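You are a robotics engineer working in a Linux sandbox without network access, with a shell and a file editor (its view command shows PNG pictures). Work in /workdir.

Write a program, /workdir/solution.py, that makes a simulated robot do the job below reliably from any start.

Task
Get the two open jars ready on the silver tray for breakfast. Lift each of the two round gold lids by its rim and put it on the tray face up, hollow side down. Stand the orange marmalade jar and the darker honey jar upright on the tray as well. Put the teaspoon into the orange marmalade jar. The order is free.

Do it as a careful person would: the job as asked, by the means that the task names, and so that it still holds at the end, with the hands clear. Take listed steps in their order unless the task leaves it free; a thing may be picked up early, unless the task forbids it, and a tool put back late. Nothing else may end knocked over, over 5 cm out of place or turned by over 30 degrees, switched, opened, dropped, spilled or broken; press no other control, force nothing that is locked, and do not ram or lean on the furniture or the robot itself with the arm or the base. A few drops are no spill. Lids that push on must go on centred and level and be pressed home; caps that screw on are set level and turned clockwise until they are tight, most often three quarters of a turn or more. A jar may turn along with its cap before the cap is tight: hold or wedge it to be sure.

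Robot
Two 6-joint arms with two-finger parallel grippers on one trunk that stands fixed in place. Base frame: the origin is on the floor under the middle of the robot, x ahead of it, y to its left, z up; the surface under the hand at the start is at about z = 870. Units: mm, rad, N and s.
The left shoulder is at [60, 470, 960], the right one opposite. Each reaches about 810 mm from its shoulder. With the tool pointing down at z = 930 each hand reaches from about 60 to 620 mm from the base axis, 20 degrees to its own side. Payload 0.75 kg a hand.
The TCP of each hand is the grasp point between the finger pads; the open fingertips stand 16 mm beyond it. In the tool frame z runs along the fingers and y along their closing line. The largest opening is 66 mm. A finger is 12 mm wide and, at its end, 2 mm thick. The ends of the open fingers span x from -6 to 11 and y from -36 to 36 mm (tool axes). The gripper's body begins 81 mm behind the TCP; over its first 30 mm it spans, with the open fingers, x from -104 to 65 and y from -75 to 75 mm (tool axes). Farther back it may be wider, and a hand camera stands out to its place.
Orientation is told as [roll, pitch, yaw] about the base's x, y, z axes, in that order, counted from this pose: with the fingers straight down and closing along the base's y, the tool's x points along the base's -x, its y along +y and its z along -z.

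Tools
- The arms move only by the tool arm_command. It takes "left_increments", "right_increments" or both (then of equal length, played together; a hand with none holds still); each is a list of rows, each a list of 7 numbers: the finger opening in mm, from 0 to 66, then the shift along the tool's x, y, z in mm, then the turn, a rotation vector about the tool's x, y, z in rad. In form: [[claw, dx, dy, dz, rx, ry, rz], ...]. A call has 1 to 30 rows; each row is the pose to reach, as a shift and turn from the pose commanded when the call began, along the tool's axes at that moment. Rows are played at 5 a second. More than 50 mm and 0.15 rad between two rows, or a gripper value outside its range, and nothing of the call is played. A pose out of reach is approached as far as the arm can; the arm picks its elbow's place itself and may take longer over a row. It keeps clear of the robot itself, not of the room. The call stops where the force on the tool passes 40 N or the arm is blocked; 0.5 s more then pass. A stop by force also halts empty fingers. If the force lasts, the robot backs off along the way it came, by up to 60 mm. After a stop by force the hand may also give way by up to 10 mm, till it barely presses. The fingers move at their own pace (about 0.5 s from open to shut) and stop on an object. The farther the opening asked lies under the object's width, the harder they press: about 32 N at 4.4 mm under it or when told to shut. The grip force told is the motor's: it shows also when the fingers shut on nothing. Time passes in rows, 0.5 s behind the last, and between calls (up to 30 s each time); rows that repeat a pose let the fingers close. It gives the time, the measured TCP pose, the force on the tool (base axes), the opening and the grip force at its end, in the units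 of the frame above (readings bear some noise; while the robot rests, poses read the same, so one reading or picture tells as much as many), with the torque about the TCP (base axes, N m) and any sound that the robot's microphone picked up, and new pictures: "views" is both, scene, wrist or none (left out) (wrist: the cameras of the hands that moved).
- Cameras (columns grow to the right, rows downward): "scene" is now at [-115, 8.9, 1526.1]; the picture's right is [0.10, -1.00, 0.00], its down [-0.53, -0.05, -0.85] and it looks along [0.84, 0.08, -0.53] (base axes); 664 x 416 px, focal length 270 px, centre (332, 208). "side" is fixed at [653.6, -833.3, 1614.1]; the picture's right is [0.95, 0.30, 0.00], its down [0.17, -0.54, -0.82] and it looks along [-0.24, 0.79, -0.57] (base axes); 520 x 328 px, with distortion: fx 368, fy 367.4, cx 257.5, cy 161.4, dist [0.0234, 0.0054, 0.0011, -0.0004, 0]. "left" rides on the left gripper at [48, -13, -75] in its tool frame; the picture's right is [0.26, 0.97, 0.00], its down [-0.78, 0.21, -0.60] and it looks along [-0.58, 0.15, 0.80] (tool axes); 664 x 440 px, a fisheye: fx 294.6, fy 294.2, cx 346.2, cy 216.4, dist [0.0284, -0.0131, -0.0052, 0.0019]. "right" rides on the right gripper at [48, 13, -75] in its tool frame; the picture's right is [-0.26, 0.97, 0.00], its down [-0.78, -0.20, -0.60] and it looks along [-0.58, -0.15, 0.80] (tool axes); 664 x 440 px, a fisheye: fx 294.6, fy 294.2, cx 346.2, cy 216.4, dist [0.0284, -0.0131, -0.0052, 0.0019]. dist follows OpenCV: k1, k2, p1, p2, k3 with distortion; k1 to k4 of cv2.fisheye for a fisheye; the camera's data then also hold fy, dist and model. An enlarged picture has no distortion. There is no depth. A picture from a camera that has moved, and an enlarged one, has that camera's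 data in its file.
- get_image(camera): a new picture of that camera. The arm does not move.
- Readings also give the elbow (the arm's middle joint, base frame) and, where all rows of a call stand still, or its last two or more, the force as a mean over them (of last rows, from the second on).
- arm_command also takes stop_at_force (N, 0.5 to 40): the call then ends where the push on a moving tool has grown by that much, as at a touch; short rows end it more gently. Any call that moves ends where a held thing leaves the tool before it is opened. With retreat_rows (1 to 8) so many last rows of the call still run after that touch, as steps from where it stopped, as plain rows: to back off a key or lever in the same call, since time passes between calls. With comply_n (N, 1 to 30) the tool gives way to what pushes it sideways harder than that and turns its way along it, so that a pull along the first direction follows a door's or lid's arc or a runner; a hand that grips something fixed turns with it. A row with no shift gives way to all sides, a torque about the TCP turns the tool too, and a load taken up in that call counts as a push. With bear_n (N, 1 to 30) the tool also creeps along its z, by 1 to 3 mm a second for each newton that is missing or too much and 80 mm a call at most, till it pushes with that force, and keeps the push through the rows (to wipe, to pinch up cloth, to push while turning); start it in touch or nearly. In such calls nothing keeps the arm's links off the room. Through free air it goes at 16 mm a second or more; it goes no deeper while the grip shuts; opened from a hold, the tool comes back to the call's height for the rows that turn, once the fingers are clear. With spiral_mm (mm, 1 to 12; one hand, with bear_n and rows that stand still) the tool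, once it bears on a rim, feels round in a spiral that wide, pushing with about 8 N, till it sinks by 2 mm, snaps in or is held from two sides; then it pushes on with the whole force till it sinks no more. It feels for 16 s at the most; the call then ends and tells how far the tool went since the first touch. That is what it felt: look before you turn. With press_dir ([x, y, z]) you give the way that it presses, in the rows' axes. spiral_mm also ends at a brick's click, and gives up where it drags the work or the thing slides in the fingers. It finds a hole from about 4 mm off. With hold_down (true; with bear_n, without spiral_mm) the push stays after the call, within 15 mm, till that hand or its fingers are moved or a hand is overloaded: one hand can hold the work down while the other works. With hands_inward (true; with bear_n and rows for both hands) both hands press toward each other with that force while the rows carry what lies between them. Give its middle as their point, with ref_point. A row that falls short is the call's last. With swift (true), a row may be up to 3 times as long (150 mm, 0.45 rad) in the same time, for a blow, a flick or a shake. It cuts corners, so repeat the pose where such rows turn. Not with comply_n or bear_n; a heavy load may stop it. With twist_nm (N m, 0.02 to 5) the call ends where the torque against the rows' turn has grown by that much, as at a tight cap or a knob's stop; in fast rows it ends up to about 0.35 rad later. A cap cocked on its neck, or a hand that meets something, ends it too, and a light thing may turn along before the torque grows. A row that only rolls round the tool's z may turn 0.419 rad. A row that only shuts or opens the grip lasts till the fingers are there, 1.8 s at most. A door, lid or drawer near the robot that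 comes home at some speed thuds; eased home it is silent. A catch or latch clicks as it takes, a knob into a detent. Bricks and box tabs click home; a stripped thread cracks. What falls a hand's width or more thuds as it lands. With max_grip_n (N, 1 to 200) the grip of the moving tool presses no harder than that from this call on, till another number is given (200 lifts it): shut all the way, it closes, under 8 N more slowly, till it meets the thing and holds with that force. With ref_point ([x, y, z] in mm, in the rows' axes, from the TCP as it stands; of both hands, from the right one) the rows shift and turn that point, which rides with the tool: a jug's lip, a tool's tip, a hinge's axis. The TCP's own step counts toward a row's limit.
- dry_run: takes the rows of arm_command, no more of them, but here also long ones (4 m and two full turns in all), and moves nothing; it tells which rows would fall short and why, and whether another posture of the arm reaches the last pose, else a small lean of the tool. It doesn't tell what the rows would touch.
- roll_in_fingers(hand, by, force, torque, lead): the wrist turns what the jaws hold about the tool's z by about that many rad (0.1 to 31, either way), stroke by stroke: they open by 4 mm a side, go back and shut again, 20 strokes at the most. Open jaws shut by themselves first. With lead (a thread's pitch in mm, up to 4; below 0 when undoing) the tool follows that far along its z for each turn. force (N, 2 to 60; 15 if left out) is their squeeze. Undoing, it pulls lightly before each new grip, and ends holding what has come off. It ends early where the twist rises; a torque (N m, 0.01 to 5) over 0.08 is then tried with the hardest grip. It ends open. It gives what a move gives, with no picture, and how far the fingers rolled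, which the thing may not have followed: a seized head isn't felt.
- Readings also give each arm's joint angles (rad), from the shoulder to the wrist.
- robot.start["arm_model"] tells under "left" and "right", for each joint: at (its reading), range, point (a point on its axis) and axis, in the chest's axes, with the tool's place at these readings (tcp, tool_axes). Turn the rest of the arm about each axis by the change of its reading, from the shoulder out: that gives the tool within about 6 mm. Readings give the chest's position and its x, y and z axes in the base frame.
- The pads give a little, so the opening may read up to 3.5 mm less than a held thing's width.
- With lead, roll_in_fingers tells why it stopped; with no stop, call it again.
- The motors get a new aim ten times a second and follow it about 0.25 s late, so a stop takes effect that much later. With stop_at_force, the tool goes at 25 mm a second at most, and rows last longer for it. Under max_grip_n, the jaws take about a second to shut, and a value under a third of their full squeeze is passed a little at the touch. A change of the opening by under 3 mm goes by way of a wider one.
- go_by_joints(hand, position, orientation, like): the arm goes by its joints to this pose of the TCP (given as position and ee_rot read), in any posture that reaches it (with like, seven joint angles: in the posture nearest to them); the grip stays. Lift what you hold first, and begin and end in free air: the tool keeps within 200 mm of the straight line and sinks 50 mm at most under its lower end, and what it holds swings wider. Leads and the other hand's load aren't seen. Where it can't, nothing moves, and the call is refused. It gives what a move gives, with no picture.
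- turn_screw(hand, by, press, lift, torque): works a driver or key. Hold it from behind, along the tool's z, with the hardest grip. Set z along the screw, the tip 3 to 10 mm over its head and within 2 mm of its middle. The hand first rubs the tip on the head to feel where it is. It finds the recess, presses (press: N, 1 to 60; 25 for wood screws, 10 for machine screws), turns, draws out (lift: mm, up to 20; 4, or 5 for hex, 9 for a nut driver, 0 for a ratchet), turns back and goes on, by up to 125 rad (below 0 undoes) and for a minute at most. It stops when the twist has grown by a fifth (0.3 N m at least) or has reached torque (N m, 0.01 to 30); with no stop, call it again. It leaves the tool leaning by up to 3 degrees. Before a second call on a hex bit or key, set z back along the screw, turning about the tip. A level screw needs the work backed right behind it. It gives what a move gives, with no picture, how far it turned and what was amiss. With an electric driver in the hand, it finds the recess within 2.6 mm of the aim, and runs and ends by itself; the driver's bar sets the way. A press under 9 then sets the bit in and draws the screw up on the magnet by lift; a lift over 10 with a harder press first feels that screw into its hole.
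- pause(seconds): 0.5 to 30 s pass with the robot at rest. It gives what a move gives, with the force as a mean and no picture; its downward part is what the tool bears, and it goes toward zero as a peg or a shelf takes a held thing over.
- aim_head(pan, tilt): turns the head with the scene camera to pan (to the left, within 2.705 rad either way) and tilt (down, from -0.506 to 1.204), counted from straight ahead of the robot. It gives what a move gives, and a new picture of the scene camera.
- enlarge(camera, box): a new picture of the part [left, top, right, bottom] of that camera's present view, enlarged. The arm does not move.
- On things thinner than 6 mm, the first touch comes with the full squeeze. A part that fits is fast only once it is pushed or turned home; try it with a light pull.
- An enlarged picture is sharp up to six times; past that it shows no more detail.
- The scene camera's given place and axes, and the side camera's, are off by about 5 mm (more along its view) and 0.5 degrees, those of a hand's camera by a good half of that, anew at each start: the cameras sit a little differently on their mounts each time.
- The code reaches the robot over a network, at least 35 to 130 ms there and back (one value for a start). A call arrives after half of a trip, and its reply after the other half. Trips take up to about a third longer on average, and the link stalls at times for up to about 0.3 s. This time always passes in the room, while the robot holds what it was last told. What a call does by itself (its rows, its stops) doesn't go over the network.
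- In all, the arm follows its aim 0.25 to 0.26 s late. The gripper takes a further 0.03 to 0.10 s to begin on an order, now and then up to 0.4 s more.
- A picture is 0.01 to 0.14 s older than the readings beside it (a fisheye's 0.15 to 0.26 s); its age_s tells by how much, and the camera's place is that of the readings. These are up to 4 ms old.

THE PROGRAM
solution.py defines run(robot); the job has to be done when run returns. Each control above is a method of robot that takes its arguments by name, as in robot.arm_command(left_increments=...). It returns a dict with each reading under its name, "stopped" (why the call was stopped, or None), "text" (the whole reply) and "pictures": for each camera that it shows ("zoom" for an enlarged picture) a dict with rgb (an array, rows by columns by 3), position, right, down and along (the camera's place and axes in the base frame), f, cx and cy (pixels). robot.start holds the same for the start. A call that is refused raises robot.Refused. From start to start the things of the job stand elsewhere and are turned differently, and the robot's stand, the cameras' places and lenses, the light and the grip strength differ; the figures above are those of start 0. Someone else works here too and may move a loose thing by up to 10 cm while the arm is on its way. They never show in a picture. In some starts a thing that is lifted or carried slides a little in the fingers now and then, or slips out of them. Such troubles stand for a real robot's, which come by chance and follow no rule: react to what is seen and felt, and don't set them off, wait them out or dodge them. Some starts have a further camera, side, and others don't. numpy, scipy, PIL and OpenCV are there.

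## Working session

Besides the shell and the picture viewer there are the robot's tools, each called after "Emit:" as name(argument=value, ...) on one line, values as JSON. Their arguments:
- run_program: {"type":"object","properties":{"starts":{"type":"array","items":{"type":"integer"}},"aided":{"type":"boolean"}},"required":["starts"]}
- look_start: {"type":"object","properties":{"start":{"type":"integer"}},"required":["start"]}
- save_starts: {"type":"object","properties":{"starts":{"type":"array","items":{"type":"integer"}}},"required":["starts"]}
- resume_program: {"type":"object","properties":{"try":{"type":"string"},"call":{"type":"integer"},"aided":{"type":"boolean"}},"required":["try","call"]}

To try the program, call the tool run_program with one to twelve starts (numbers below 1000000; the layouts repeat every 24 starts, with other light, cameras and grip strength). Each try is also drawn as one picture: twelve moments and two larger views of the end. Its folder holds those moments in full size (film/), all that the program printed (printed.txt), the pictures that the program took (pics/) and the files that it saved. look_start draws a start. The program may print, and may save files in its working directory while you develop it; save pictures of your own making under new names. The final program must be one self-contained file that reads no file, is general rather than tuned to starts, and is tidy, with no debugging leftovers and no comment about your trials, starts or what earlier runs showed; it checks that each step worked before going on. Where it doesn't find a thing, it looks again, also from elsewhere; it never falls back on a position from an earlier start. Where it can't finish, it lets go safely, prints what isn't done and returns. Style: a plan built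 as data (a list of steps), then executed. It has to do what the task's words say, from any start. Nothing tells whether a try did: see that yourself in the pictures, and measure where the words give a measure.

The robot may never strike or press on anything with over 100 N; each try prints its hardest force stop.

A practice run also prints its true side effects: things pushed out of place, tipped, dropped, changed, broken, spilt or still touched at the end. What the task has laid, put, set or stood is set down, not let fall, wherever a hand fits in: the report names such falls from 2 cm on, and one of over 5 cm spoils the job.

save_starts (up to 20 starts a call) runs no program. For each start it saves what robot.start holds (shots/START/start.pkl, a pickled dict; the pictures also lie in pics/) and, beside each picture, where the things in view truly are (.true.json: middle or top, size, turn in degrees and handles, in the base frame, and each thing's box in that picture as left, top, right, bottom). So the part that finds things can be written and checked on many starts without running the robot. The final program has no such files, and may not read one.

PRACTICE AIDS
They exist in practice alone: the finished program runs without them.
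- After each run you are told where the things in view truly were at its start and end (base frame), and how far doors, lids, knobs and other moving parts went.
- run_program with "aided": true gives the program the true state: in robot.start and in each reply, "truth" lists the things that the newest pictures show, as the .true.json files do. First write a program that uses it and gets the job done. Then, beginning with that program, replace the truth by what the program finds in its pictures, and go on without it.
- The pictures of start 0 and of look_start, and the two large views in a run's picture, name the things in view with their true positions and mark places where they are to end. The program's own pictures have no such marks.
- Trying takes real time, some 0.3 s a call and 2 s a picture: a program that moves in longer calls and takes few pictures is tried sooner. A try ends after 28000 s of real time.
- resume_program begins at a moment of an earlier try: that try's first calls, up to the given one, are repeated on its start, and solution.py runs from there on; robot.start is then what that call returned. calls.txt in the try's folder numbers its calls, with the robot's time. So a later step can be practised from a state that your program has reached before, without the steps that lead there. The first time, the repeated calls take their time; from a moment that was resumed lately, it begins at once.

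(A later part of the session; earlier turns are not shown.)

```bash
cd /workdir && wc -l src/*.py && cat src/a_head.py src/b_arm.py
```

```text
  116 src/a_head.py
  233 src/b_arm.py
  133 src/c_view.py
  156 src/d_shapes.py
  166 src/e_find.py
  294 src/f_plan.py
  103 src/g_hand.py
  229 src/h_do.py
 1430 total
"""Breakfast tray: two lids and two open jars go onto the tray, the teaspoon into the marmalade.

The head camera surveys the counter, a plan (a list of steps) is made from what it shows, and
the steps are carried out one by one. Each grasp is steered by the hand's own camera. After
each step the counter is surveyed again, and the plan is made anew if anything is amiss.
Units are mm and rad, in the base frame unless the tool frame is named.
"""
import contextlib
import copy
import itertools
import re
from dataclasses import dataclass, replace

import cv2
import numpy as np
from scipy.spatial.transform import Rotation

TABLE = 870.0
AHEAD, LEFT, UP = np.eye(3)
HANDS = ("left", "right")
OPEN = 66.0


class Trouble(Exception):
    """A step did not work out; the counter has to be looked at again."""


class Stopped(Trouble):
    """The robot broke off a move."""


# ---------------------------------------------------------------- geometry

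def unit(v):
    return v / np.maximum(np.linalg.norm(v, axis=-1, keepdims=True), 1e-9)


def wrap(angle):
    return (angle + np.pi) % (2 * np.pi) - np.pi


def turn(vector):
    return Rotation.from_rotvec(vector).as_matrix()


def turn_of(matrix):
    return Rotation.from_matrix(matrix).as_rotvec()


def about_y(angle):
    c, s = np.cos(angle), np.sin(angle)
    return np.array([[c, 0, s], [0, 1, 0], [-s, 0, c]])


def about_z(angle):
    c, s = np.cos(angle), np.sin(angle)
    return np.array([[c, -s, 0], [s, c, 0], [0, 0, 1]])


def heading(vector):
    return np.arctan2(vector[..., 1], vector[..., 0])


def level(angle):
    """The horizontal unit vector with that heading."""
    return np.stack([np.cos(angle), np.sin(angle), np.zeros_like(angle, float)], axis=-1)


def apart(a, b):
    """Horizontal distance."""
    return np.hypot(a[..., 0] - b[..., 0], a[..., 1] - b[..., 1])


@dataclass(frozen=True, eq=False)
class Pose:
    at: np.ndarray
    axes: np.ndarray

    def place(self, points):
        """From this frame to the base frame."""
        return self.at + np.asarray(points, float) @ self.axes.T

    def local(self, points):
        """From the base frame to this frame."""
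        return (np.asarray(points, float) - self.at) @ self.axes

    def times(self, inner):
        return Pose(self.place(inner.at), self.axes @ inner.axes)

    def holding(self, outer):
        """The other pose as seen from this frame."""
        return Pose(self.local(outer.at), self.axes.T @ outer.axes)

    def inverse(self):
        return Pose(-self.at @ self.axes, self.axes.T)

    def shifted(self, by):
        return Pose(self.at + by, self.axes)

    def turned(self, vector, pivot):
        matrix = turn(vector)
        return Pose(pivot + matrix @ (self.at - pivot), matrix @ self.axes)

    def toward(self, other, part):
        rotation = turn(part * turn_of(other.axes @ self.axes.T))
        return Pose(self.at + part * (other.at - self.at), rotation @ self.axes)

    def gap(self, other):
        """Distance and angle to the other pose."""
        return np.linalg.norm(other.at - self.at), np.linalg.norm(turn_of(other.axes @ self.axes.T))


def upright(at, yaw=0.0):
    return Pose(np.array(at, float), about_z(yaw))


# ---------------------------------------------------------------- arm kinematics

FINGERS_DOWN = np.diag([-1.0, 1.0, -1.0])
SHOULDER = {"left": np.array([60.0, 470.0, 960.0]), "right": np.array([60.0, -470.0, 960.0])}
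UPPER_ARM, UPPER_BEND = np.hypot(300.0, 60.0), np.arctan2(60.0, 300.0)
FOREARM, HAND_LENGTH = 300.0, 200.0
WRIST = -HAND_LENGTH * UP
# The wrist is told by its sideways bend, its bend in the arm's plane and its twist.
JOINT_LOW = np.array([-3.054, -1.815, UPPER_BEND + 0.05, -1.5, -1.832, -3.054])
JOINT_HIGH = np.array([3.054, 1.221, 3.106, 1.5, 2.199, 3.054])


def tool_axes(yaw, pitch, twist=0.0):
    """Fingers leaning by pitch from straight down toward the heading yaw; untwisted, they close level."""
    return about_z(yaw) @ about_y(-pitch) @ FINGERS_DOWN @ about_z(twist)


def bearing(hand, point):
    return heading(point - SHOULDER[hand])


def within_reach(hand, pose):
    """The pose, drawn toward the shoulder if the arm would be stretched."""
    wrist = pose.place(WRIST) - SHOULDER[hand]
    excess = np.hypot(*wrist[:2]) - np.sqrt(585.0 ** 2 - wrist[2] ** 2)
    return pose.shifted(-max(excess, 0) * level(heading(wrist)))


def skeleton(hand, joints):
    """Elbow, wrist and tool pose at these joint angles."""
    swing = about_z(joints[0])
    elbow = SHOULDER[hand] + UPPER_ARM * (swing @ about_y(joints[1] + UPPER_BEND))[:, 2]
    forearm = swing @ about_y(joints[1] + joints[2])
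    wrist = elbow + FOREARM * forearm[:, 2]
    axes = forearm @ turn([joints[3], joints[4], 0]) @ about_z(joints[5])
    return elbow, wrist, Pose(wrist + HAND_LENGTH * axes[:, 2], axes)


def joints_for(hand, pose):
    """Joint angles for a tool pose, elbow up; stretched out if it is too far."""
    wrist = pose.place(WRIST) - SHOULDER[hand]
    bend = np.arccos(np.clip((wrist @ wrist - UPPER_ARM ** 2 - FOREARM ** 2) / (2 * UPPER_ARM * FOREARM), -1, 1))
    lean = np.arctan2(np.hypot(wrist[0], wrist[1]), wrist[2])
    shoulder = lean - np.arctan2(FOREARM * np.sin(bend), UPPER_ARM + FOREARM * np.cos(bend)) - UPPER_BEND
    swing, elbow = heading(wrist), bend + UPPER_BEND
    rest = (about_z(swing) @ about_y(shoulder + elbow)).T @ pose.axes
    wrist_bend = unit(np.cross(UP, rest[:, 2])) * np.arctan2(np.hypot(*rest[:2, 2]), rest[2, 2])
    return np.array([swing, shoulder, elbow, *wrist_bend[:2], heading((turn(-wrist_bend) @ rest)[:, 0])])


def levers(joints):
    """How far the upper arm, the forearm and the hand each reach out, in m."""
    return np.array([UPPER_ARM, FOREARM, HAND_LENGTH]) / 1000 * np.sin(np.cumsum(joints[[1, 2, 4]]) + [UPPER_BEND, 0, 0])


def lag(joints, way, load):
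    """How far weight and friction keep the soft joints from their command; load counts in jars."""
    upper, fore, tool = levers(joints)
    own = np.array([0, upper + 0.6 * fore + 0.2 * tool, fore + 0.33 * tool, 0, tool, 0])
    borne = np.array([0, upper + fore + tool, fore + tool, 0, tool, 0]) * load
    sag = own * [0, 68, 21, 0, 18, 0] + borne * [0, 23, 16, 0, 60, 0]
    friction = [2.8, 7.5, 3, 0, 4, 1.5] + own * [0, 31, 10, 0, 0, 0] + borne * [0, 8, 3, 0, 0, 0]
    return (sag - way * friction) / 1000


def playable(joints):
    """The joints within their ranges; a nearly straight wrist is kept in the arm's plane, or it would have to flip."""
    joints = np.clip(joints, JOINT_LOW, JOINT_HIGH)
    if abs(joints[3]) < 0.06:
        bend = max(abs(joints[4]), 0.015)
        joints[3:5] = np.clip(joints[3], -0.1 * bend, 0.1 * bend), np.copysign(bend, joints[4])
    return joints


def overtaxed(hand, pose):
    """Whether the shoulder is too weak to draw in a jar that is held there."""
    return levers(joints_for(hand, pose)) @ [1.15, 0.75, 0.35] > 0.492


def raised(hand, pose, height):
    """The pose that the elbow alone reaches at that height over this one."""
    joints = joints_for(hand, pose)
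    slant = joints[1] + joints[2]
    outward = FOREARM * (np.sqrt(1 - (np.cos(slant) + height / FOREARM) ** 2) - np.sin(slant))
    return pose.shifted(height * UP + outward * level(joints[0]))


def resting(hand, outward):
    """A pose high over the counter's front edge, with the arm swung outward by that angle."""
    return skeleton(hand, np.array([outward if hand == "left" else -outward, -0.28, 1.53, 0, 1.89, 0]))[2]


def eased(length):
    """Parts of a way of that many strides, starting and ending gently."""
    count = int(np.ceil(1.5 * max(length, 0.1)))
    parts = np.arange(1, count + 1) / count
    return parts * parts * (3 - 2 * parts)


def between(hand, start, goal, part):
    """That part of the way from one point to others, going round the shoulder."""
    shoulder = SHOULDER[hand]
    angle, radius, height = (first + part * (last - first) for first, last in (
        (bearing(hand, start), bearing(hand, goal)), (apart(start, shoulder), apart(goal, shoulder)),
        (start[2] - shoulder[2], goal[..., 2] - shoulder[2])))
    return shoulder + radius[..., None] * level(angle) + height[..., None] * UP


def glided(hand, start, goal, stride):
    """Poses along the way round the shoulder; the tool turns along with the arm's plane."""
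    distance, angle = start.gap(goal)
    first, last = (Pose(pose.at, about_z(-bearing(hand, pose.at)) @ pose.axes) for pose in (start, goal))
    ways = [(between(hand, start.at, goal.at, part), first.toward(last, part).axes)
            for part in eased(max(distance / stride, angle / 0.1))]
    return [Pose(at, about_z(bearing(hand, at)) @ axes) for at, axes in ways]


def swung(hand, start, goal, stride):
    """Poses along the way on which every joint turns evenly."""
    first, last = joints_for(hand, start), joints_for(hand, goal)
    distance, angle = start.gap(goal)
    length = max(distance / stride, max(np.abs(last - first).max(), angle) / 0.12)
    return [skeleton(hand, first + part * (last - first))[2] for part in eased(length)]


class Arm:
    """Moves one hand by its readings and makes up for the lag of its joints."""

    LEAST_TURN = np.array([0.001, 0.002, 0.002, 0.0, 0.004, 0.003])

    def __init__(self, robot, hand):
        self.robot, self.hand = robot, hand
        self.note(robot.start)
        self.aim = self.pose
        self.opening, self.load = OPEN, 0.0

    def note(self, reply):
        hand = self.hand
        axes = Rotation.from_euler("xyz", reply[hand + "_ee_rot"]).as_matrix() @ FINGERS_DOWN
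        self.pose = Pose(np.array(reply[hand + "_position"], float), axes)
        self.width = reply[hand + "_gripper_width"]
        self.joints = joints_for(hand, self.pose)

    def play(self, aims):
        """Sends the aims as rows, as many calls as it takes."""
        dense, last = [], self.aim
        for aim in aims:
            distance, angle = last.gap(aim)
            count = int(max(distance / 48, angle / 0.145)) + 1
            dense += [last.toward(aim, (k + 1) / count) for k in range(count)]
            last = aim
        for first in range(0, len(dense), 30):
            part = dense[first:first + 30]
            steps = [self.aim.holding(aim) for aim in part]
            rows = [[float(v) for v in (self.opening, *s.at, *turn_of(s.axes))] for s in steps]
            self.end_move(self.robot.arm_command(**{self.hand + "_increments": rows}), part)

    def end_move(self, reply, aims):
        """Keeps track of the pose that the robot takes as commanded, also where it broke off."""
        self.note(reply)
        aims = [self.aim, *aims]
        self.aim = aims[-1]
        short = re.search(r"out of reach.*?row (\d+).*?short by ([\d.]+) mm", reply["text"])
        if reply["stopped"]:
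            self.aim = skeleton(self.hand, self.joints - lag(self.joints, 0, 0))[2]
            raise Stopped(f"the {self.hand} arm was stopped: {reply['stopped']}")
        if short:
            before, missed = aims[int(short[1]) - 1:][:2]
            self.aim = missed.toward(before, min(float(short[2]) / (missed.gap(before)[0] + 1e-3), 1))
            raise Stopped(f"the {self.hand} arm fell short of its goal")

    def follow(self, poses):
        """Goes through the poses, each joint led by its lag."""
        reached, way, aims = self.joints, np.zeros(6), []
        for pose in poses:
            wanted = joints_for(self.hand, pose)
            moves = (np.abs(wanted - reached) > self.LEAST_TURN) | (np.sign(wanted - reached) == way)
            way = np.where(moves, np.sign(wanted - reached), way)
            reached = np.where(moves, wanted, reached)
            aims.append(skeleton(self.hand, playable(reached - lag(reached, way, self.load)))[2])
        self.play(aims + aims[-1:])

    def go(self, goal, stride=25.0):
        self.follow(glided(self.hand, self.pose, goal, stride))

    def swing(self, goal, stride=40.0):
        self.follow(swung(self.hand, self.pose, goal, stride))

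    def rise(self, goal, stride):
        """Goes up or down to the goal; with a load to its height by the elbow alone, for the shoulder is weak."""
        if not self.load:
            return self.go(goal, stride)
        start = Pose(self.pose.at, goal.axes)
        heights = eased(abs(goal.at[2] - start.at[2]) / stride) * (goal.at[2] - start.at[2])
        self.follow([raised(self.hand, start, height) for height in heights])

    def grip(self, opening):
        self.opening = opening
        self.play([self.aim] * 4)

    def touch_down(self, pose, leeway):
        """Sinks from that pose, by up to leeway, till the arm follows no further."""
        heights = [np.inf, self.pose.at[2]]
        for depth in np.arange(4.0, leeway + 1, 4.0):
            try:
                self.rise(pose.shifted(-depth * UP), 4.0)
            except Stopped:
                break
            heights.append(self.pose.at[2])
            if heights[-3] - heights[-1] < 2.5:
                break
        else:
            raise Trouble(f"the {self.hand} hand felt nothing under it")
        LOG('  touch', np.array(heights[1:]) - pose.at[2])
        self.load = 0.0
        self.relax()

    def relax(self):
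        """Aims at where the arm is, so that it neither presses nor springs when it lets go."""
        self.follow([self.pose])

    def park(self):
        """Goes out of the head's view, to a pose that is commanded outright."""
        aim = resting(self.hand, 0.5)
        if self.aim.gap(aim)[0] < 0.01:
            return
        if self.pose.gap(aim)[0] > 60:
            self.swing(aim)
        orientation = Rotation.from_matrix(aim.axes @ FINGERS_DOWN).as_euler("xyz")
        self.end_move(self.robot.go_by_joints(hand=self.hand, position=aim.at.tolist(), orientation=orientation.tolist(),
                                              like=[-0.5, -0.28, 0, 1.53, 0, 1.89, 0]), [aim])
```

```bash
cd /workdir && cat src/f_plan.py
```

```text
# ---------------------------------------------------------------- the plan

@dataclass(frozen=True, eq=False)
class Step:
    """One hand takes one thing and sets it down at spot; the teaspoon goes into the marmalade."""
    name: str
    hand: str
    pitch: float
    skew: float = 0.0           # of the tool from the arm's plane
    draw: float = 0.0           # how far a distant jar is drawn in before it is lifted
    spot: np.ndarray = None

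    def doubt(self, failed):
        """A cost for having failed in a like way before."""
        alike = [step for step in failed if (step.name, step.hand, step.draw) == (self.name, self.hand, self.draw)]
        return 0.8 * len(alike) ** 2 + 1.5 * sum((step.pitch, step.skew) == (self.pitch, self.skew) for step in alike)


MOST_TWIST = 2.97
LOOKING_PITCH, DIP_PITCH = np.radians([45, 76])
FINGERTIPS = np.array([3.0, 0.0, 16.0])
JAR_FLOOR, OVER_JAR = 6.0, 140.0
HEAD = np.array([-120.0, 0.0, 1505.0])


def hand_points(opening):
    """Points on the outside of a hand, in the tool frame."""
    fingers = [(3 + front * (6 + 0.3 * back), side * (opening / 2 + 3 + 0.35 * back), 16 - back)
               for back in (0, 20, 45, 70) for front in (-1, 1) for side in (-1, 1)]
    rail = itertools.product((-30, 30), (-75, -38, 0, 38, 75), (-81, -111))
    brackets = itertools.product((-104, -67, 65), (-35, 0, 35), (-81, -111))
    wrist = [45 * level(angle) - back * UP for angle in np.arange(6) * np.pi / 3 for back in (150, 200)]
    return np.array([*fingers, *rail, *brackets, *wrist], float)


OPEN_HAND, NARROW_HAND = hand_points(OPEN), hand_points(24)


def grasp_pose(step, foot, back=0.0, up=0.0):
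    """The tool pose that holds a round thing, or a station on the way to it."""
    height, depth = KINDS[step.name].hold
    centre, axis = foot.place(height * UP), foot.axes[:, 2]
    yaw = bearing(step.hand, centre) + step.skew
    pitch = min(step.pitch, LOOKING_PITCH) if back > 40 else step.pitch
    axes = tool_axes(yaw, pitch - np.arctan2(axis @ level(yaw), axis[2]))
    axes = axes @ about_z(np.arctan((axis @ axes[:, 1]) / (axis @ axes[:, 0])))
    return Pose(centre - depth * axes[:, 2] - back * level(yaw) + up * UP, axes)


def lifted(step, pose, height):
    """Lids go straight up, jars by the elbow alone."""
    return raised(step.hand, pose, height) if KINDS[step.name].glass else pose.shifted(height * UP)


def drawn_in(step, pose):
    return pose.shifted(-step.draw * level(bearing(step.hand, pose.at)))


def handle_pose(step, spoon, up=0.0):
    """The tool pose that has the spoon's handle between the fingertips and its bowl in the camera's view."""
    point = spoon.place(HANDLE)
    plane = bearing(step.hand, point)
    twist = np.clip(wrap(plane - heading(spoon.axes[:, 0])), -MOST_TWIST, MOST_TWIST)
    axes = tool_axes(plane - twist, step.pitch)
    pose = Pose(point + up * UP - axes @ FINGERTIPS, axes)
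    return within_reach(step.hand, pose) if up > 40 else pose


def spoon_in_hand(pivot):
    """The spoon in the tool frame, when its bowl hangs by pivot below the fingertips."""
    axes = FINGERS_DOWN @ about_y(pivot)
    return Pose(FINGERTIPS - axes @ HANDLE, axes)


def dip_pose(hand, side, in_hand, point):
    """The tool pose, fingers nearly level and camera on top, that brings in_hand (tool frame) to point."""
    at = point
    for _ in range(4):
        axes = tool_axes(bearing(hand, at), DIP_PITCH, side * MOST_TWIST)
        at = point - axes @ in_hand
    return Pose(at, axes)


def tray_margin(tray, points):
    """How far the points lie inside the tray's flat floor."""
    return (TRAY_HALF - TRAY_WALL - np.abs(tray.local(points)[..., :2])).min(axis=-1)


def on_tray(scene, name):
    return tray_margin(scene[TRAY], scene[name].at) > KINDS[name].shape.radius - 5


def room(points, scene, *without, upward=1.0):
    """How far each set of points (the last axis but one) stays from the things; height counts upward times."""
    least = np.full(points.shape[:-2], 100.0)
    for name in set(scene) - set(without):
        if name == TRAY:
            aside, top = np.abs(tray_margin(scene[TRAY], points) + TRAY_WALL / 2) - TRAY_WALL / 2, TRAY_HEIGHT
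        elif name == SPOON:
            x, y, _ = np.moveaxis(scene[SPOON].local(points), -1, 0)
            aside, top = np.hypot(np.maximum(np.abs(x) - 55, 0), y) - 15, 14.0
        else:
            aside, top = apart(points, scene[name].at) - KINDS[name].shape.radius, KINDS[name].shape.height
        least = np.minimum(least, np.maximum(aside, upward * (points[..., 2] - TABLE - top)).min(axis=-1))
    return least


def shortfall(value, ample, least):
    """A cost that is 0 where value is ample, rises to 9 where it is the least allowed, and is endless below."""
    return np.where(value < least, np.inf, 9 * (np.maximum(ample - value, 0) / (ample - least)) ** 2)


def strain(hand, wrists, loaded=False):
    """The cost of reaching so far with the wrist (the last axis but one runs over its places)."""
    spare = 597 - np.linalg.norm(wrists - SHOULDER[hand], axis=-1).max(axis=-1)
    return shortfall(spare, 60, 22 * loaded)


def carried(hand, points, foot, spots):
    """Points that ride with a thing, once it has been taken from foot to each of the spots."""
    turns = turn((bearing(hand, spots) - bearing(hand, foot))[:, None] * UP)
    return spots[:, None] + (points - foot) @ turns.transpose(0, 2, 1)


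def body_points(step, foot):
    """Points on the hand and the thing: on the way in, and as the thing is carried."""
    kind = KINDS[step.name]
    ring = foot.place(kind.shape.radius * level(np.arange(12) * np.pi / 6))
    poses = [grasp_pose(step, foot, *station) for station in ((0, 0), *kind.approach[1:3])]
    held = np.vstack([poses[0].place(OPEN_HAND), ring, [foot.at]])
    return np.vstack([held, *(pose.place(OPEN_HAND) for pose in poses[1:])]), held + lifted(step, poses[0], kind.lift).at - poses[0].at


def wrist_points(step, foot):
    grasp = grasp_pose(step, foot)
    return np.array([pose.place(WRIST) for pose in (grasp, lifted(step, grasp, KINDS[step.name].lift))])


def taking_cost(step, scene):
    foot = scene[step.name]
    hand = np.vstack([grasp_pose(step, foot, *at).place(OPEN_HAND) for at in ((0, 0), *KINDS[step.name].approach[1:])])
    cost = shortfall(room(hand, scene, step.name), 22, 0)
    cost += strain(step.hand, wrist_points(step, drawn_in(step, foot)), KINDS[step.name].glass)
    if step.draw:
        swept = np.vstack([body_points(step, foot.toward(drawn_in(step, foot), part))[0] for part in (0.4, 0.7, 1)])
        cost += 5 + step.draw / 25 + strain(step.hand, wrist_points(step, foot)[:1])
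        cost += shortfall(room(swept, scene, step.name), 25, 8)
    return float(cost + 5 * abs(step.skew))


def placing_costs(step, scene, spots):
    """The cost of carrying the step's thing from where it is to each of the spots."""
    foot, hand = drawn_in(step, scene[step.name]), step.hand
    glass = KINDS[step.name].glass
    costs = strain(hand, carried(hand, wrist_points(step, foot), foot.at, spots), glass) + 0.003 * apart(spots, foot.at)
    if glass and overtaxed(hand, grasp_pose(step, foot)):
        costs[apart(spots, SHOULDER[hand]) < apart(foot.at, SHOULDER[hand])] = np.inf
    fine = np.isfinite(costs)
    if fine.any():
        standing, flying = body_points(step, foot)
        gap = room(carried(hand, standing, foot.at, spots[fine]), scene, step.name, TRAY)
        gap = np.minimum(gap, room(carried(hand, standing, foot.at, spots[fine]), {TRAY: scene[TRAY]}) + 10)
        for part in np.linspace(0.1, 1, 11):
            midway = carried(hand, flying - TRAY_FLOOR * UP, foot.at, between(hand, foot.at, spots[fine], part))
            gap = np.minimum(gap, room(midway, scene, step.name, TRAY, upward=2.0) + 4 * (part < 0.3))
        costs[fine] += shortfall(gap, 36, 10)
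    return costs


def spoon_ways(hand, scene):
    """The steps by which that hand could take the spoon, with their costs."""
    ways = []
    for rank, pitch in ((0, 0), (2, 8), (3, -8), (8, 16)):
        step = Step(SPOON, hand, np.radians(pitch))
        pose = handle_pose(step, scene[SPOON])
        cost = rank + strain(hand, pose.place([WRIST])) + shortfall(room(pose.place(NARROW_HAND), scene, SPOON), 20, -2)
        ways.append((float(cost), step))
    return ways


def dipping_points(hand, part, spots):
    """Where these points of the hand get to as it puts the spoon into a jar at each of the spots."""
    foot = SHOULDER[hand] * [1, 1, 0] + [650, 0, TABLE]
    poses = [dip_pose(hand, side, spoon_in_hand(0).place(TIP), foot + height * UP)
             for side in (-1, 1) for height in (JAR_FLOOR, OVER_JAR)]
    return carried(hand, np.vstack([pose.place(part) for pose in poses]), foot, spots)


def dipping_costs(hand, scene, spots):
    gap = room(dipping_points(hand, OPEN_HAND, spots), scene, SPOON, MARMALADE_JAR)
    return strain(hand, dipping_points(hand, WRIST, spots)) + shortfall(gap, 25, 3)


def best_dip(scene, failed=()):
    return min(((cost + step.doubt(failed) + dipping_costs(hand, scene, scene[MARMALADE_JAR].at[None])[0], step)
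                for hand in HANDS for cost, step in spoon_ways(hand, scene)), key=lambda way: way[0])


def settled(scene):
    """The scene without what is still to be moved onto the tray."""
    return {name: pose for name, pose in scene.items() if name not in TO_MOVE or on_tray(scene, name)}


def tray_spots(name, scene):
    """Spots on the tray and their costs: off the rim, in the head's sight, and the marmalade handy for the spoon."""
    kind, tray = KINDS[name], scene[TRAY]
    spots = tray.place(grid((AHEAD, TRAY_HALF[0], 14), (LEFT, TRAY_HALF[1], 14)))
    costs = shortfall(tray_margin(tray, spots) - kind.shape.radius, 30, 10)
    spots, costs = spots[np.isfinite(costs)], costs[np.isfinite(costs)]
    costs += 0.004 * (130 + (spots - tray.at) @ AHEAD * (-1 if kind.glass else 1))
    behind = level(heading(tray.at - HEAD))
    for other in set(TO_MOVE) & set(settled(scene)) - {name}:
        offsets = scene[other].at - spots
        depth = np.clip(offsets @ behind, -115 * KINDS[other].glass, 115 * kind.glass)
        costs += 4 * ramp(np.linalg.norm(offsets - depth[:, None] * behind, axis=1), 85, 45)
    if kind is MARMALADE and SPOON in scene:
        rest = settled(scene)
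        dips = np.array([dipping_costs(hand, rest, spots) for hand in HANDS])
        takes = np.array([[min(cost for cost, _ in spoon_ways(hand, rest))] for hand in HANDS])
        costs += np.minimum((dips + takes).min(axis=0), 40) + 0.1 * np.minimum(dips.max(axis=0), 10)
    elif kind is HONEY and SPOON in scene and MARMALADE_JAR in settled(scene):
        points = dipping_points(best_dip(settled(scene))[1].hand, OPEN_HAND, scene[MARMALADE_JAR].at[None])
        costs += np.minimum(shortfall(room(points - (spots - tray.at)[:, None], {name: tray}), 25, 3), 40)
    return spots, costs


def counter_spots(name, scene, next_hand):
    """Spots beside the tray where one hand can leave a thing for the other, and their costs."""
    spots = np.array([565.0, 0.0, TABLE]) + grid((AHEAD, 200, 40), (LEFT, 320, 40))
    spots = spots[tray_margin(scene[TRAY], spots) < -TRAY_WALL - KINDS[name].shape.radius - 15]
    return spots, 11 + (np.maximum(apart(spots, SHOULDER[next_hand]) - 580, 0) / 50) ** 2


def ways_to_move(name, scene, failed, hand, spots, spot_costs):
    """The cheapest steps, with their costs, that take the thing to one of the spots, no two of them close."""
    kind, ways = KINDS[name], []
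    for draw, skew, (rank, pitch) in itertools.product((0, 30, 60, 90) if kind.glass else (0,), (0.0, 0.5, -0.5),
                                                       enumerate(kind.pitches)):
        step = Step(name, hand, np.radians(pitch), skew, draw)
        if not draw or overtaxed(hand, grasp_pose(step, scene[name])) or any(other.name == name for other in failed):
            cost = 0.4 * rank + step.doubt(failed) + taking_cost(step, scene)
            if cost + spot_costs.min() < min((way[0] for way in ways), default=np.inf) + 1:
                costs = cost + spot_costs + placing_costs(step, scene, spots)
                ways += [(costs[k], step, spots[k]) for k in np.flatnonzero(np.isfinite(costs))]
    chosen = []
    for cost, step, spot in sorted(ways, key=lambda way: way[0]):
        if len(chosen) < 4 and all(apart(spot, other.spot) > 55 for _, other in chosen):
            chosen.append((cost, replace(step, spot=spot)))
    return chosen


def ways_to_do(name, scene, failed):
    hands = [hand for hand in HANDS if apart(scene[name].at, SHOULDER[hand]) < 800]
    spots = tray_spots(name, scene)
    ways = [way for hand in hands for way in ways_to_move(name, scene, failed, hand, *spots)]
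    if min((cost for cost, _ in ways), default=np.inf) > 15:
        for hand, other in (HANDS, HANDS[::-1]):
            if hand in hands and apart(scene[name].at, SHOULDER[other]) > 680:
                ways += ways_to_move(name, scene, failed, hand, *counter_spots(name, scene, other))[:2]
    return ways


def make_plan(scene, to_do, failed):
    """A list of steps that does as many of these things as can be done, the spoon last.

    A beam search over the order and the spots: a part of a plan is judged by its own cost
    and by what the rest would cost at best.
    """
    dips = SPOON in to_do and MARMALADE_JAR in scene
    things = frozenset(to_do) - {SPOON}
    if dips and not np.isfinite(best_dip(settled(scene) | {MARMALADE_JAR: scene[MARMALADE_JAR]})[0]):
        things |= {MARMALADE_JAR}
    least = {name: min([cost for cost, _ in ways_to_do(name, scene, failed)] + [15.0]) for name in things}
    beam, endings = [(0.0, [], scene, things)], []
    while beam:
        grown = []
        for total, steps, now, left in beam:
            cost, dip = best_dip(now, failed) if dips and on_tray(now, MARMALADE_JAR) else (np.inf, None)
            undone = sum(not on_tray(now, name) for name in left)
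            endings.append((total + 200 * undone + min(cost, 190), steps + [dip] * bool(np.isfinite(cost))))
            for name in sorted(left):
                if sum(step.name == name for step in steps) < 2:
                    for cost, step in ways_to_do(name, now, failed):
                        then = now | {name: upright(step.spot)}
                        rest = left - {name} if on_tray(then, name) else left
                        outlook = total + cost + sum(2.0 if other == name else least[other] for other in rest)
                        grown.append((outlook, (total + cost, steps + [step], then, rest)))
        beam = []
        for _, entry in sorted(grown, key=lambda pair: pair[0]):
            if len(beam) < 8 and sum(entry[3] == other[3] for other in beam) < 4:
                beam.append(entry)
    return min(endings, key=lambda ending: ending[0])[1]
```

```bash
cd /workdir && cat src/g_hand.py
```

```text
# ---------------------------------------------------------------- a hand with its camera

class Hand(Arm):
    """An arm and its camera. What the camera shows is told in the frame of the arm's own readings."""

    def __init__(self, robot, hand):
        super().__init__(robot, hand)
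        self.mount, self.mount_support = None, 0.0
        self.look(robot.start)

    def look(self, reply=None):
        view = View((reply or self.robot.get_image(camera=self.hand))["pictures"][self.hand])
        view.pose = self.pose.holding(view.pose)
        if self.opening == OPEN and self.mount_support < 0.99:
            self.find_mount(view)
        view.pose = self.pose.times(self.mount or view.pose)
        return view

    def find_mount(self, view):
        """Works out where the camera truly sits from where it sees the fingertips."""
        mask, outline, tool = finger_mask(view), finger_outline(OPEN), upright((0, 0, 0))
        start = seek(view, mask, outline, tool, grid((AHEAD, 10, 1), (LEFT, 10, 1), (UP, 9, 3)), 2)[0]
        found = fit(view, mask, outline, start, tool, view.pose.at, [3, 3, 3, 0.005, 0.005, 0.005], 5)
        if found.support > max(self.mount_support, 0.9):
            self.mount, self.mount_support = found.pose.holding(view.pose), found.support

    def look_around(self):
        """Views of the counter from three places high over its front edge."""
        views = []
        for outward in (0.0, -0.4, -0.8):
            self.swing(resting(self.hand, outward))
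            views.append(self.look())
        self.park()
        return views

    def sight(self, name, expected, span):
        """The pose of a round thing that is expected within span of that pose."""
        kind, view = KINDS[name], self.look()
        colours = balanced(view, expected.at)
        mask = outline_mask(view, colours, kind, expected.at)
        view.usable = view.usable * silhouette(view, expected.place(380 * level(np.arange(0, 6.3, 0.05))), 0)
        toward = level(heading(expected.at - view.pose.at))
        shifts = grid((toward, span, 3), (np.cross(UP, toward), span + 9, 3), (UP, min(span, 21), 3))
        start = seek(view, mask, kind.shape.outline, expected, shifts, 3)[0]
        spread = np.repeat([10, 0.06], 3) * min(span / 18, 1)
        found = fit(view, mask, kind.shape.outline, start, expected, self.pose.at, spread, 8, 1.0 * kind.glass)
        core = view.pixels(found.pose.place(kind.shape.core))[None]
        cover = sample(kind.colour(colours), core).sum() / max(sample(view.usable, core).sum(), 1)
        LOG('sight', name, view, found, cover, self, expected)
        if found.support < (0.4 if span < 18 else 0.55 if cover > 0.6 * kind.cover else 0.8):
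            raise Trouble(f"the {self.hand} hand does not see the {name} where it was")
        return found.pose

    def sight_spoon(self, expected, span, rise):
        """The pose of the spoon on the counter, expected within span and rise of that pose."""
        view = self.look()
        mask = steel_mask(balanced(view, expected.at))
        shifts = grid((AHEAD, span, 3), (LEFT, span, 3), (UP, rise, 6))
        pose = match(view, blurred(mask, 2.5), SPOON_PATTERN, spun(expected, 0.12, 0.06), shifts)[0]
        shifts = grid((AHEAD, 4, 1), (LEFT, 4, 1), (UP, min(rise, 4), 2))
        pose, score = match(view, blurred(mask, 1.2), SPOON_PATTERN, spun(pose, 0.045, 0.015), shifts)
        LOG('spoon', view, pose, score, self, expected)
        if score < 0.3:
            raise Trouble(f"the {self.hand} hand does not see the teaspoon where it was")
        return pose

    def sight_held_spoon(self, empty, expected_pivot):
        """The spoon in the tool frame; empty is the view from the same pose without it."""
        view = self.look()
        mask = blurred((2 * changed(empty, view) - 1) * past_fingers(empty), 1.0)
        found = []
        for droop in np.radians(np.arange(-12, 30, 1.5)):
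            held = spoon_in_hand(expected_pivot + droop)
            poses = [self.pose.times(held.turned(angle * UP, FINGERTIPS)) for angle in np.arange(-0.06, 0.07, 0.03)]
            shifts = grid((poses[2].axes[:, 0], 15, 3), (self.pose.axes[:, 1], 2, 1))
            pose, score = match(view, mask, SPOON_PATTERN, poses, shifts)
            found.append((score - 0.15 * abs(droop), self.pose.holding(pose)))
        score, held = max(found, key=lambda pair: pair[0])
        LOG('pair', empty, view, self, held, score)
        if score < 0.6:
            raise Trouble(f"the {self.hand} hand does not see how it holds the teaspoon")
        return held

    def check_marmalade_below(self, empty, jar):
        """The marmalade has to show between the fingers; empty is a view that tells where they hide it."""
        view = self.look()
        surface = jar.place(22 * level(np.arange(0, 6.3, 0.4)) + 72 * UP)
        region = silhouette(view, surface, 0) * past_fingers(empty) * view.usable
        warm = ramp(warmth(balanced(view, jar.at)), 0.04, 0.1)
        share = ((warm * region).sum() + 100) / (region.sum() + 100)
        LOG('below', view, surface, share, region.sum())
        if share < 0.25:
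            raise Trouble("the marmalade jar is not under the teaspoon")

    def holds(self, name):
        least, most = (4, 14) if name == SPOON else (46, 63.5)
        return self.opening == 0 and least < self.width < most

    def check_hold(self, name):
        if not self.holds(name):
            raise Trouble(f"the {name} is not in the {self.hand} hand")
```

```bash
cd /workdir && cat src/h_do.py
```

```text
# ---------------------------------------------------------------- the steps

def take(hand, step, foot):
    """Closes in on a round thing by sight and grips it; returns its pose."""
    kind = KINDS[step.name]
    for station, span, within in zip(kind.approach[1:], (36, 9, 6), (14, 5, 3)):
        for _ in range(3):
            hand.go(grasp_pose(step, foot, *station))
            foot = hand.sight(step.name, foot, span)
            if hand.pose.gap(grasp_pose(step, foot, *station))[0] < within:
                break
    hand.go(grasp_pose(step, foot), 6.0)
    LOG('at', 'grasp', hand, grasp_pose(step, foot))
    hand.relax()
    hand.grip(0.0)
    LOG('at', 'gripped', hand, grasp_pose(step, foot))
    hand.check_hold(step.name)
    return foot


def carry(hand, step, foot, spot):
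    """Lifts the gripped thing from foot and brings it over the spot."""
    kind = KINDS[step.name]
    grasp = Pose(hand.pose.at, grasp_pose(step, foot).axes)
    if step.draw:
        hand.load = 0.4
        hand.go(drawn_in(step, grasp), 3.0)
        LOG('at', 'drawn', hand, drawn_in(step, grasp))
    hand.load = float(kind.glass)
    for height, stride in ((9, 2.5), (kind.lift, 8.0)):
        hand.rise(grasp.shifted(height * UP), stride)
        hand.check_hold(step.name)
    LOG('at', 'lifted', hand, lifted(step, grasp, kind.lift))
    LOG('look', hand, 'lifted')
    swing = (bearing(hand.hand, spot) - bearing(hand.hand, foot.at)) * UP
    over = lifted(step, grasp.turned(swing, foot.at).shifted(spot - foot.at + TRAY_FLOOR * UP), kind.lift - TRAY_FLOOR)
    shoulder = SHOULDER[hand.hand]
    outward = apart(over.at, shoulder) - apart(hand.pose.at, shoulder)
    if kind.glass and overtaxed(hand.hand, drawn_in(step, grasp)) and -20 < outward < 8:
        over = hand.pose.turned(swing, shoulder)
    hand.go(over, 15.0)
    LOG('at', 'carried', hand, over)
    LOG('look', hand, 'carried')
    hand.check_hold(step.name)


def set_down(hand, height):
    """Lowers the hand till what it holds stands; that is due when the TCP is at that height."""
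    down = hand.pose.shifted((height - hand.pose.at[2]) * UP)
    hand.rise(down.shifted(12 * UP), 8.0)
    hand.touch_down(down.shifted(12 * UP), 40)
    LOG('at', 'down', hand, down)
    LOG('look', hand, 'down')


def back_off(hand, stations):
    """Opens the hand and takes it out through the stations, given as (back, up)."""
    hand.load = 0.0
    if hand.opening != OPEN:
        hand.grip(OPEN)
    start, ahead = hand.pose, level(heading(hand.pose.axes[:, 2]))
    for (back, up), stride in zip(stations, (8.0, 25.0, 25.0)):
        hand.go(within_reach(hand.hand, start.shifted(up * UP - back * ahead)), stride)


def move(hand, step, scene):
    """Takes a jar or a lid to the step's spot, or puts it back if the arm is stopped on the way."""
    approach = KINDS[step.name].approach
    hand.swing(within_reach(hand.hand, grasp_pose(step, scene[step.name], *approach[0])))
    try:
        foot = take(hand, step, scene[step.name])
        grasp = hand.pose
        try:
            carry(hand, step, foot, step.spot + foot.at - scene[step.name].at)
        except Stopped:
            if hand.holds(step.name):
                hand.go(lifted(step, grasp, KINDS[step.name].lift), 8.0)
            raise
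        finally:
            if hand.holds(step.name):
                set_down(hand, grasp.at[2] + TRAY_FLOOR)
    finally:
        back_off(hand, (approach[3], approach[1], approach[0]))


def take_spoon(hand, step, spoon):
    """Pinches the spoon's handle with the fingertips on the counter; returns the tool pose at which it did."""
    for up, span in ((90, 36), (30, 9)):
        hand.go(handle_pose(step, spoon, up))
        spoon = hand.sight_spoon(spoon, span, 12 if up > 50 else 6)
    hand.opening = 24.0
    hand.go(handle_pose(step, spoon, 14), 10.0)
    hand.touch_down(handle_pose(step, spoon, 14), 40)
    grasp = Pose(hand.pose.at, handle_pose(step, spoon).axes)
    hand.grip(0.0)
    LOG('at', 'spoon gripped', hand, handle_pose(step, spoon))
    hand.go(grasp.shifted(30 * UP), 8.0)
    LOG('look', hand, 'spoon lifted')
    hand.check_hold(SPOON)
    return grasp


def lower_spoon(hand, step, side, empty, jar):
    """Takes the spoon down the middle of the jar till its tip is about to touch the floor.

    The last look comes while the spoon is still clean: it would drip if it were taken out again.
    """
    held, mouth = hand.sight_held_spoon(empty, step.pitch), MARMALADE_SHAPE.height
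    for point, height, within in ((TIP, mouth + 8, 12), (BOWL, mouth, 15), (NECK, JAR_FLOOR + (TIP - NECK)[0], 25)):
        goal = dip_pose(hand.hand, side, held.place(point), jar.place(height * UP))
        for _ in range(2):
            with contextlib.suppress(Stopped):
                hand.go(goal, 10.0)
            LOG('at', 'dip', hand, goal)
            LOG('look', hand, 'dip')
            hand.check_hold(SPOON)
            if hand.pose.gap(goal)[0] < within:
                break
        else:
            raise Trouble("the teaspoon does not go into the jar")
        if height > mouth:
            hand.check_marmalade_below(empty, jar)


def dip(hand, step, scene):
    """Puts the teaspoon into the marmalade. The hand first looks at the jar from where it will hold the spoon."""
    jar, above = scene[MARMALADE_JAR], handle_pose(step, scene[SPOON], 190)
    side = np.copysign(1, joints_for(hand.hand, above)[5])
    for span in (36, 9):
        lookout = dip_pose(hand.hand, side, spoon_in_hand(step.pitch).place(TIP), jar.place(OVER_JAR * UP))
        hand.swing(lookout)
        jar = hand.sight(MARMALADE_JAR, jar, span)
    hand.grip(7.5)
    empty = hand.look()
    hand.opening = OPEN
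    hand.swing(above)
    try:
        grasp = take_spoon(hand, step, scene[SPOON])
        hand.go(within_reach(hand.hand, grasp.shifted(190 * UP)))
        hand.swing(lookout)
        try:
            lower_spoon(hand, step, side, empty, jar)
        except Trouble:
            if hand.holds(SPOON):
                hand.go(lookout, 10.0)
                hand.swing(within_reach(hand.hand, grasp.shifted(190 * UP)))
                hand.go(grasp.shifted(8 * UP), 15.0)
                hand.touch_down(grasp.shifted(8 * UP), 24)
            raise
    finally:
        level_hand = hand.pose.axes[2, 2] > -0.7
        back_off(hand, ((45, 15), (70, 70), (80, 140)) if level_hand else ((0, 20), (0, 190)))
        LOG('look', hand, 'spoon left')


# ---------------------------------------------------------------- the job

JOB = (*TO_MOVE, SPOON)
MOST_STEPS = 18


def head_view(robot, pan):
    """The middle band of the head's picture at twice the size."""
    rows, columns = robot.aim_head(pan=pan, tilt=0.76)["pictures"]["scene"]["rgb"].shape[:2]
    boxes = [[left, rows // 4, left + columns // 2, rows // 4 + rows // 2] for left in (0, columns // 2)]
    halves = [robot.enlarge(camera="scene", box=box)["pictures"]["zoom"] for box in boxes]
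    return View({**halves[0], "rgb": np.hstack([half["rgb"] for half in halves])})


def views_of_counter(robot, hands):
    for pan in (0.0, 0.35, -0.35):
        yield head_view(robot, pan)
    for hand in hands.values():
        yield from hand.look_around()


def survey(robot, hands, dipped):
    """Where things are now; looks from more and more places till all are found."""
    scene = {}
    for view in views_of_counter(robot, hands):
        scene = completed(scene, search(view, dipped))
        if all(name in scene for name in (TRAY, *JOB)):
            break
        LOG('NOTE missing', [name for name in (TRAY, *JOB) if name not in scene])
    return scene


def is_done(scene, name):
    if name == SPOON:
        return SPOON in scene and MARMALADE_JAR in scene and apart(scene[SPOON].at, scene[MARMALADE_JAR].at) < 30
    return name in scene and TRAY in scene and on_tray(scene, name)


def as_expected(scene, expected):
    return all(name in scene and name in expected and apart(scene[name].at, expected[name].at) < 20 for name in (TRAY, *JOB))


def run(robot):
    hands = {side: Hand(robot, side) for side in HANDS}
    scene, plan, failed, dipped = {}, [], [], False
    for steps_left in range(MOST_STEPS, -1, -1):
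        step = None
        try:
            for hand in hands.values():
                hand.park()
            expected, scene = scene, named_like(survey(robot, hands, dipped), scene)
            LOG('scene', scene)
            to_do = [name for name in JOB if name in scene and not is_done(scene, name)]
            if not (to_do and TRAY in scene and steps_left):
                break
            if not plan or not as_expected(scene, expected):
                plan = make_plan({name: pose for name, pose in scene.items() if name != SPOON or name in to_do}, to_do, failed)
            if not plan:
                break
            step = plan.pop(0)
            LOG('step', step)
            if not hands[step.hand].mount:
                hands[step.hand].look_around()
            if step.name == SPOON:
                dipped = True
                dip(hands[step.hand], step, scene)
            else:
                move(hands[step.hand], step, scene)
                scene[step.name] = upright(step.spot)
        except (Trouble, robot.Refused) as trouble:
            LOG('TROUBLE', trouble)
            plan, failed = [], failed + [step] * bool(step)
    missing = [name + ("" if name in scene else " (not found)") for name in JOB if not is_done(scene, name)]
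    print("Not done: " + ", ".join(missing) if missing else "Lids and jars are on the tray, the teaspoon is in the marmalade.")
```

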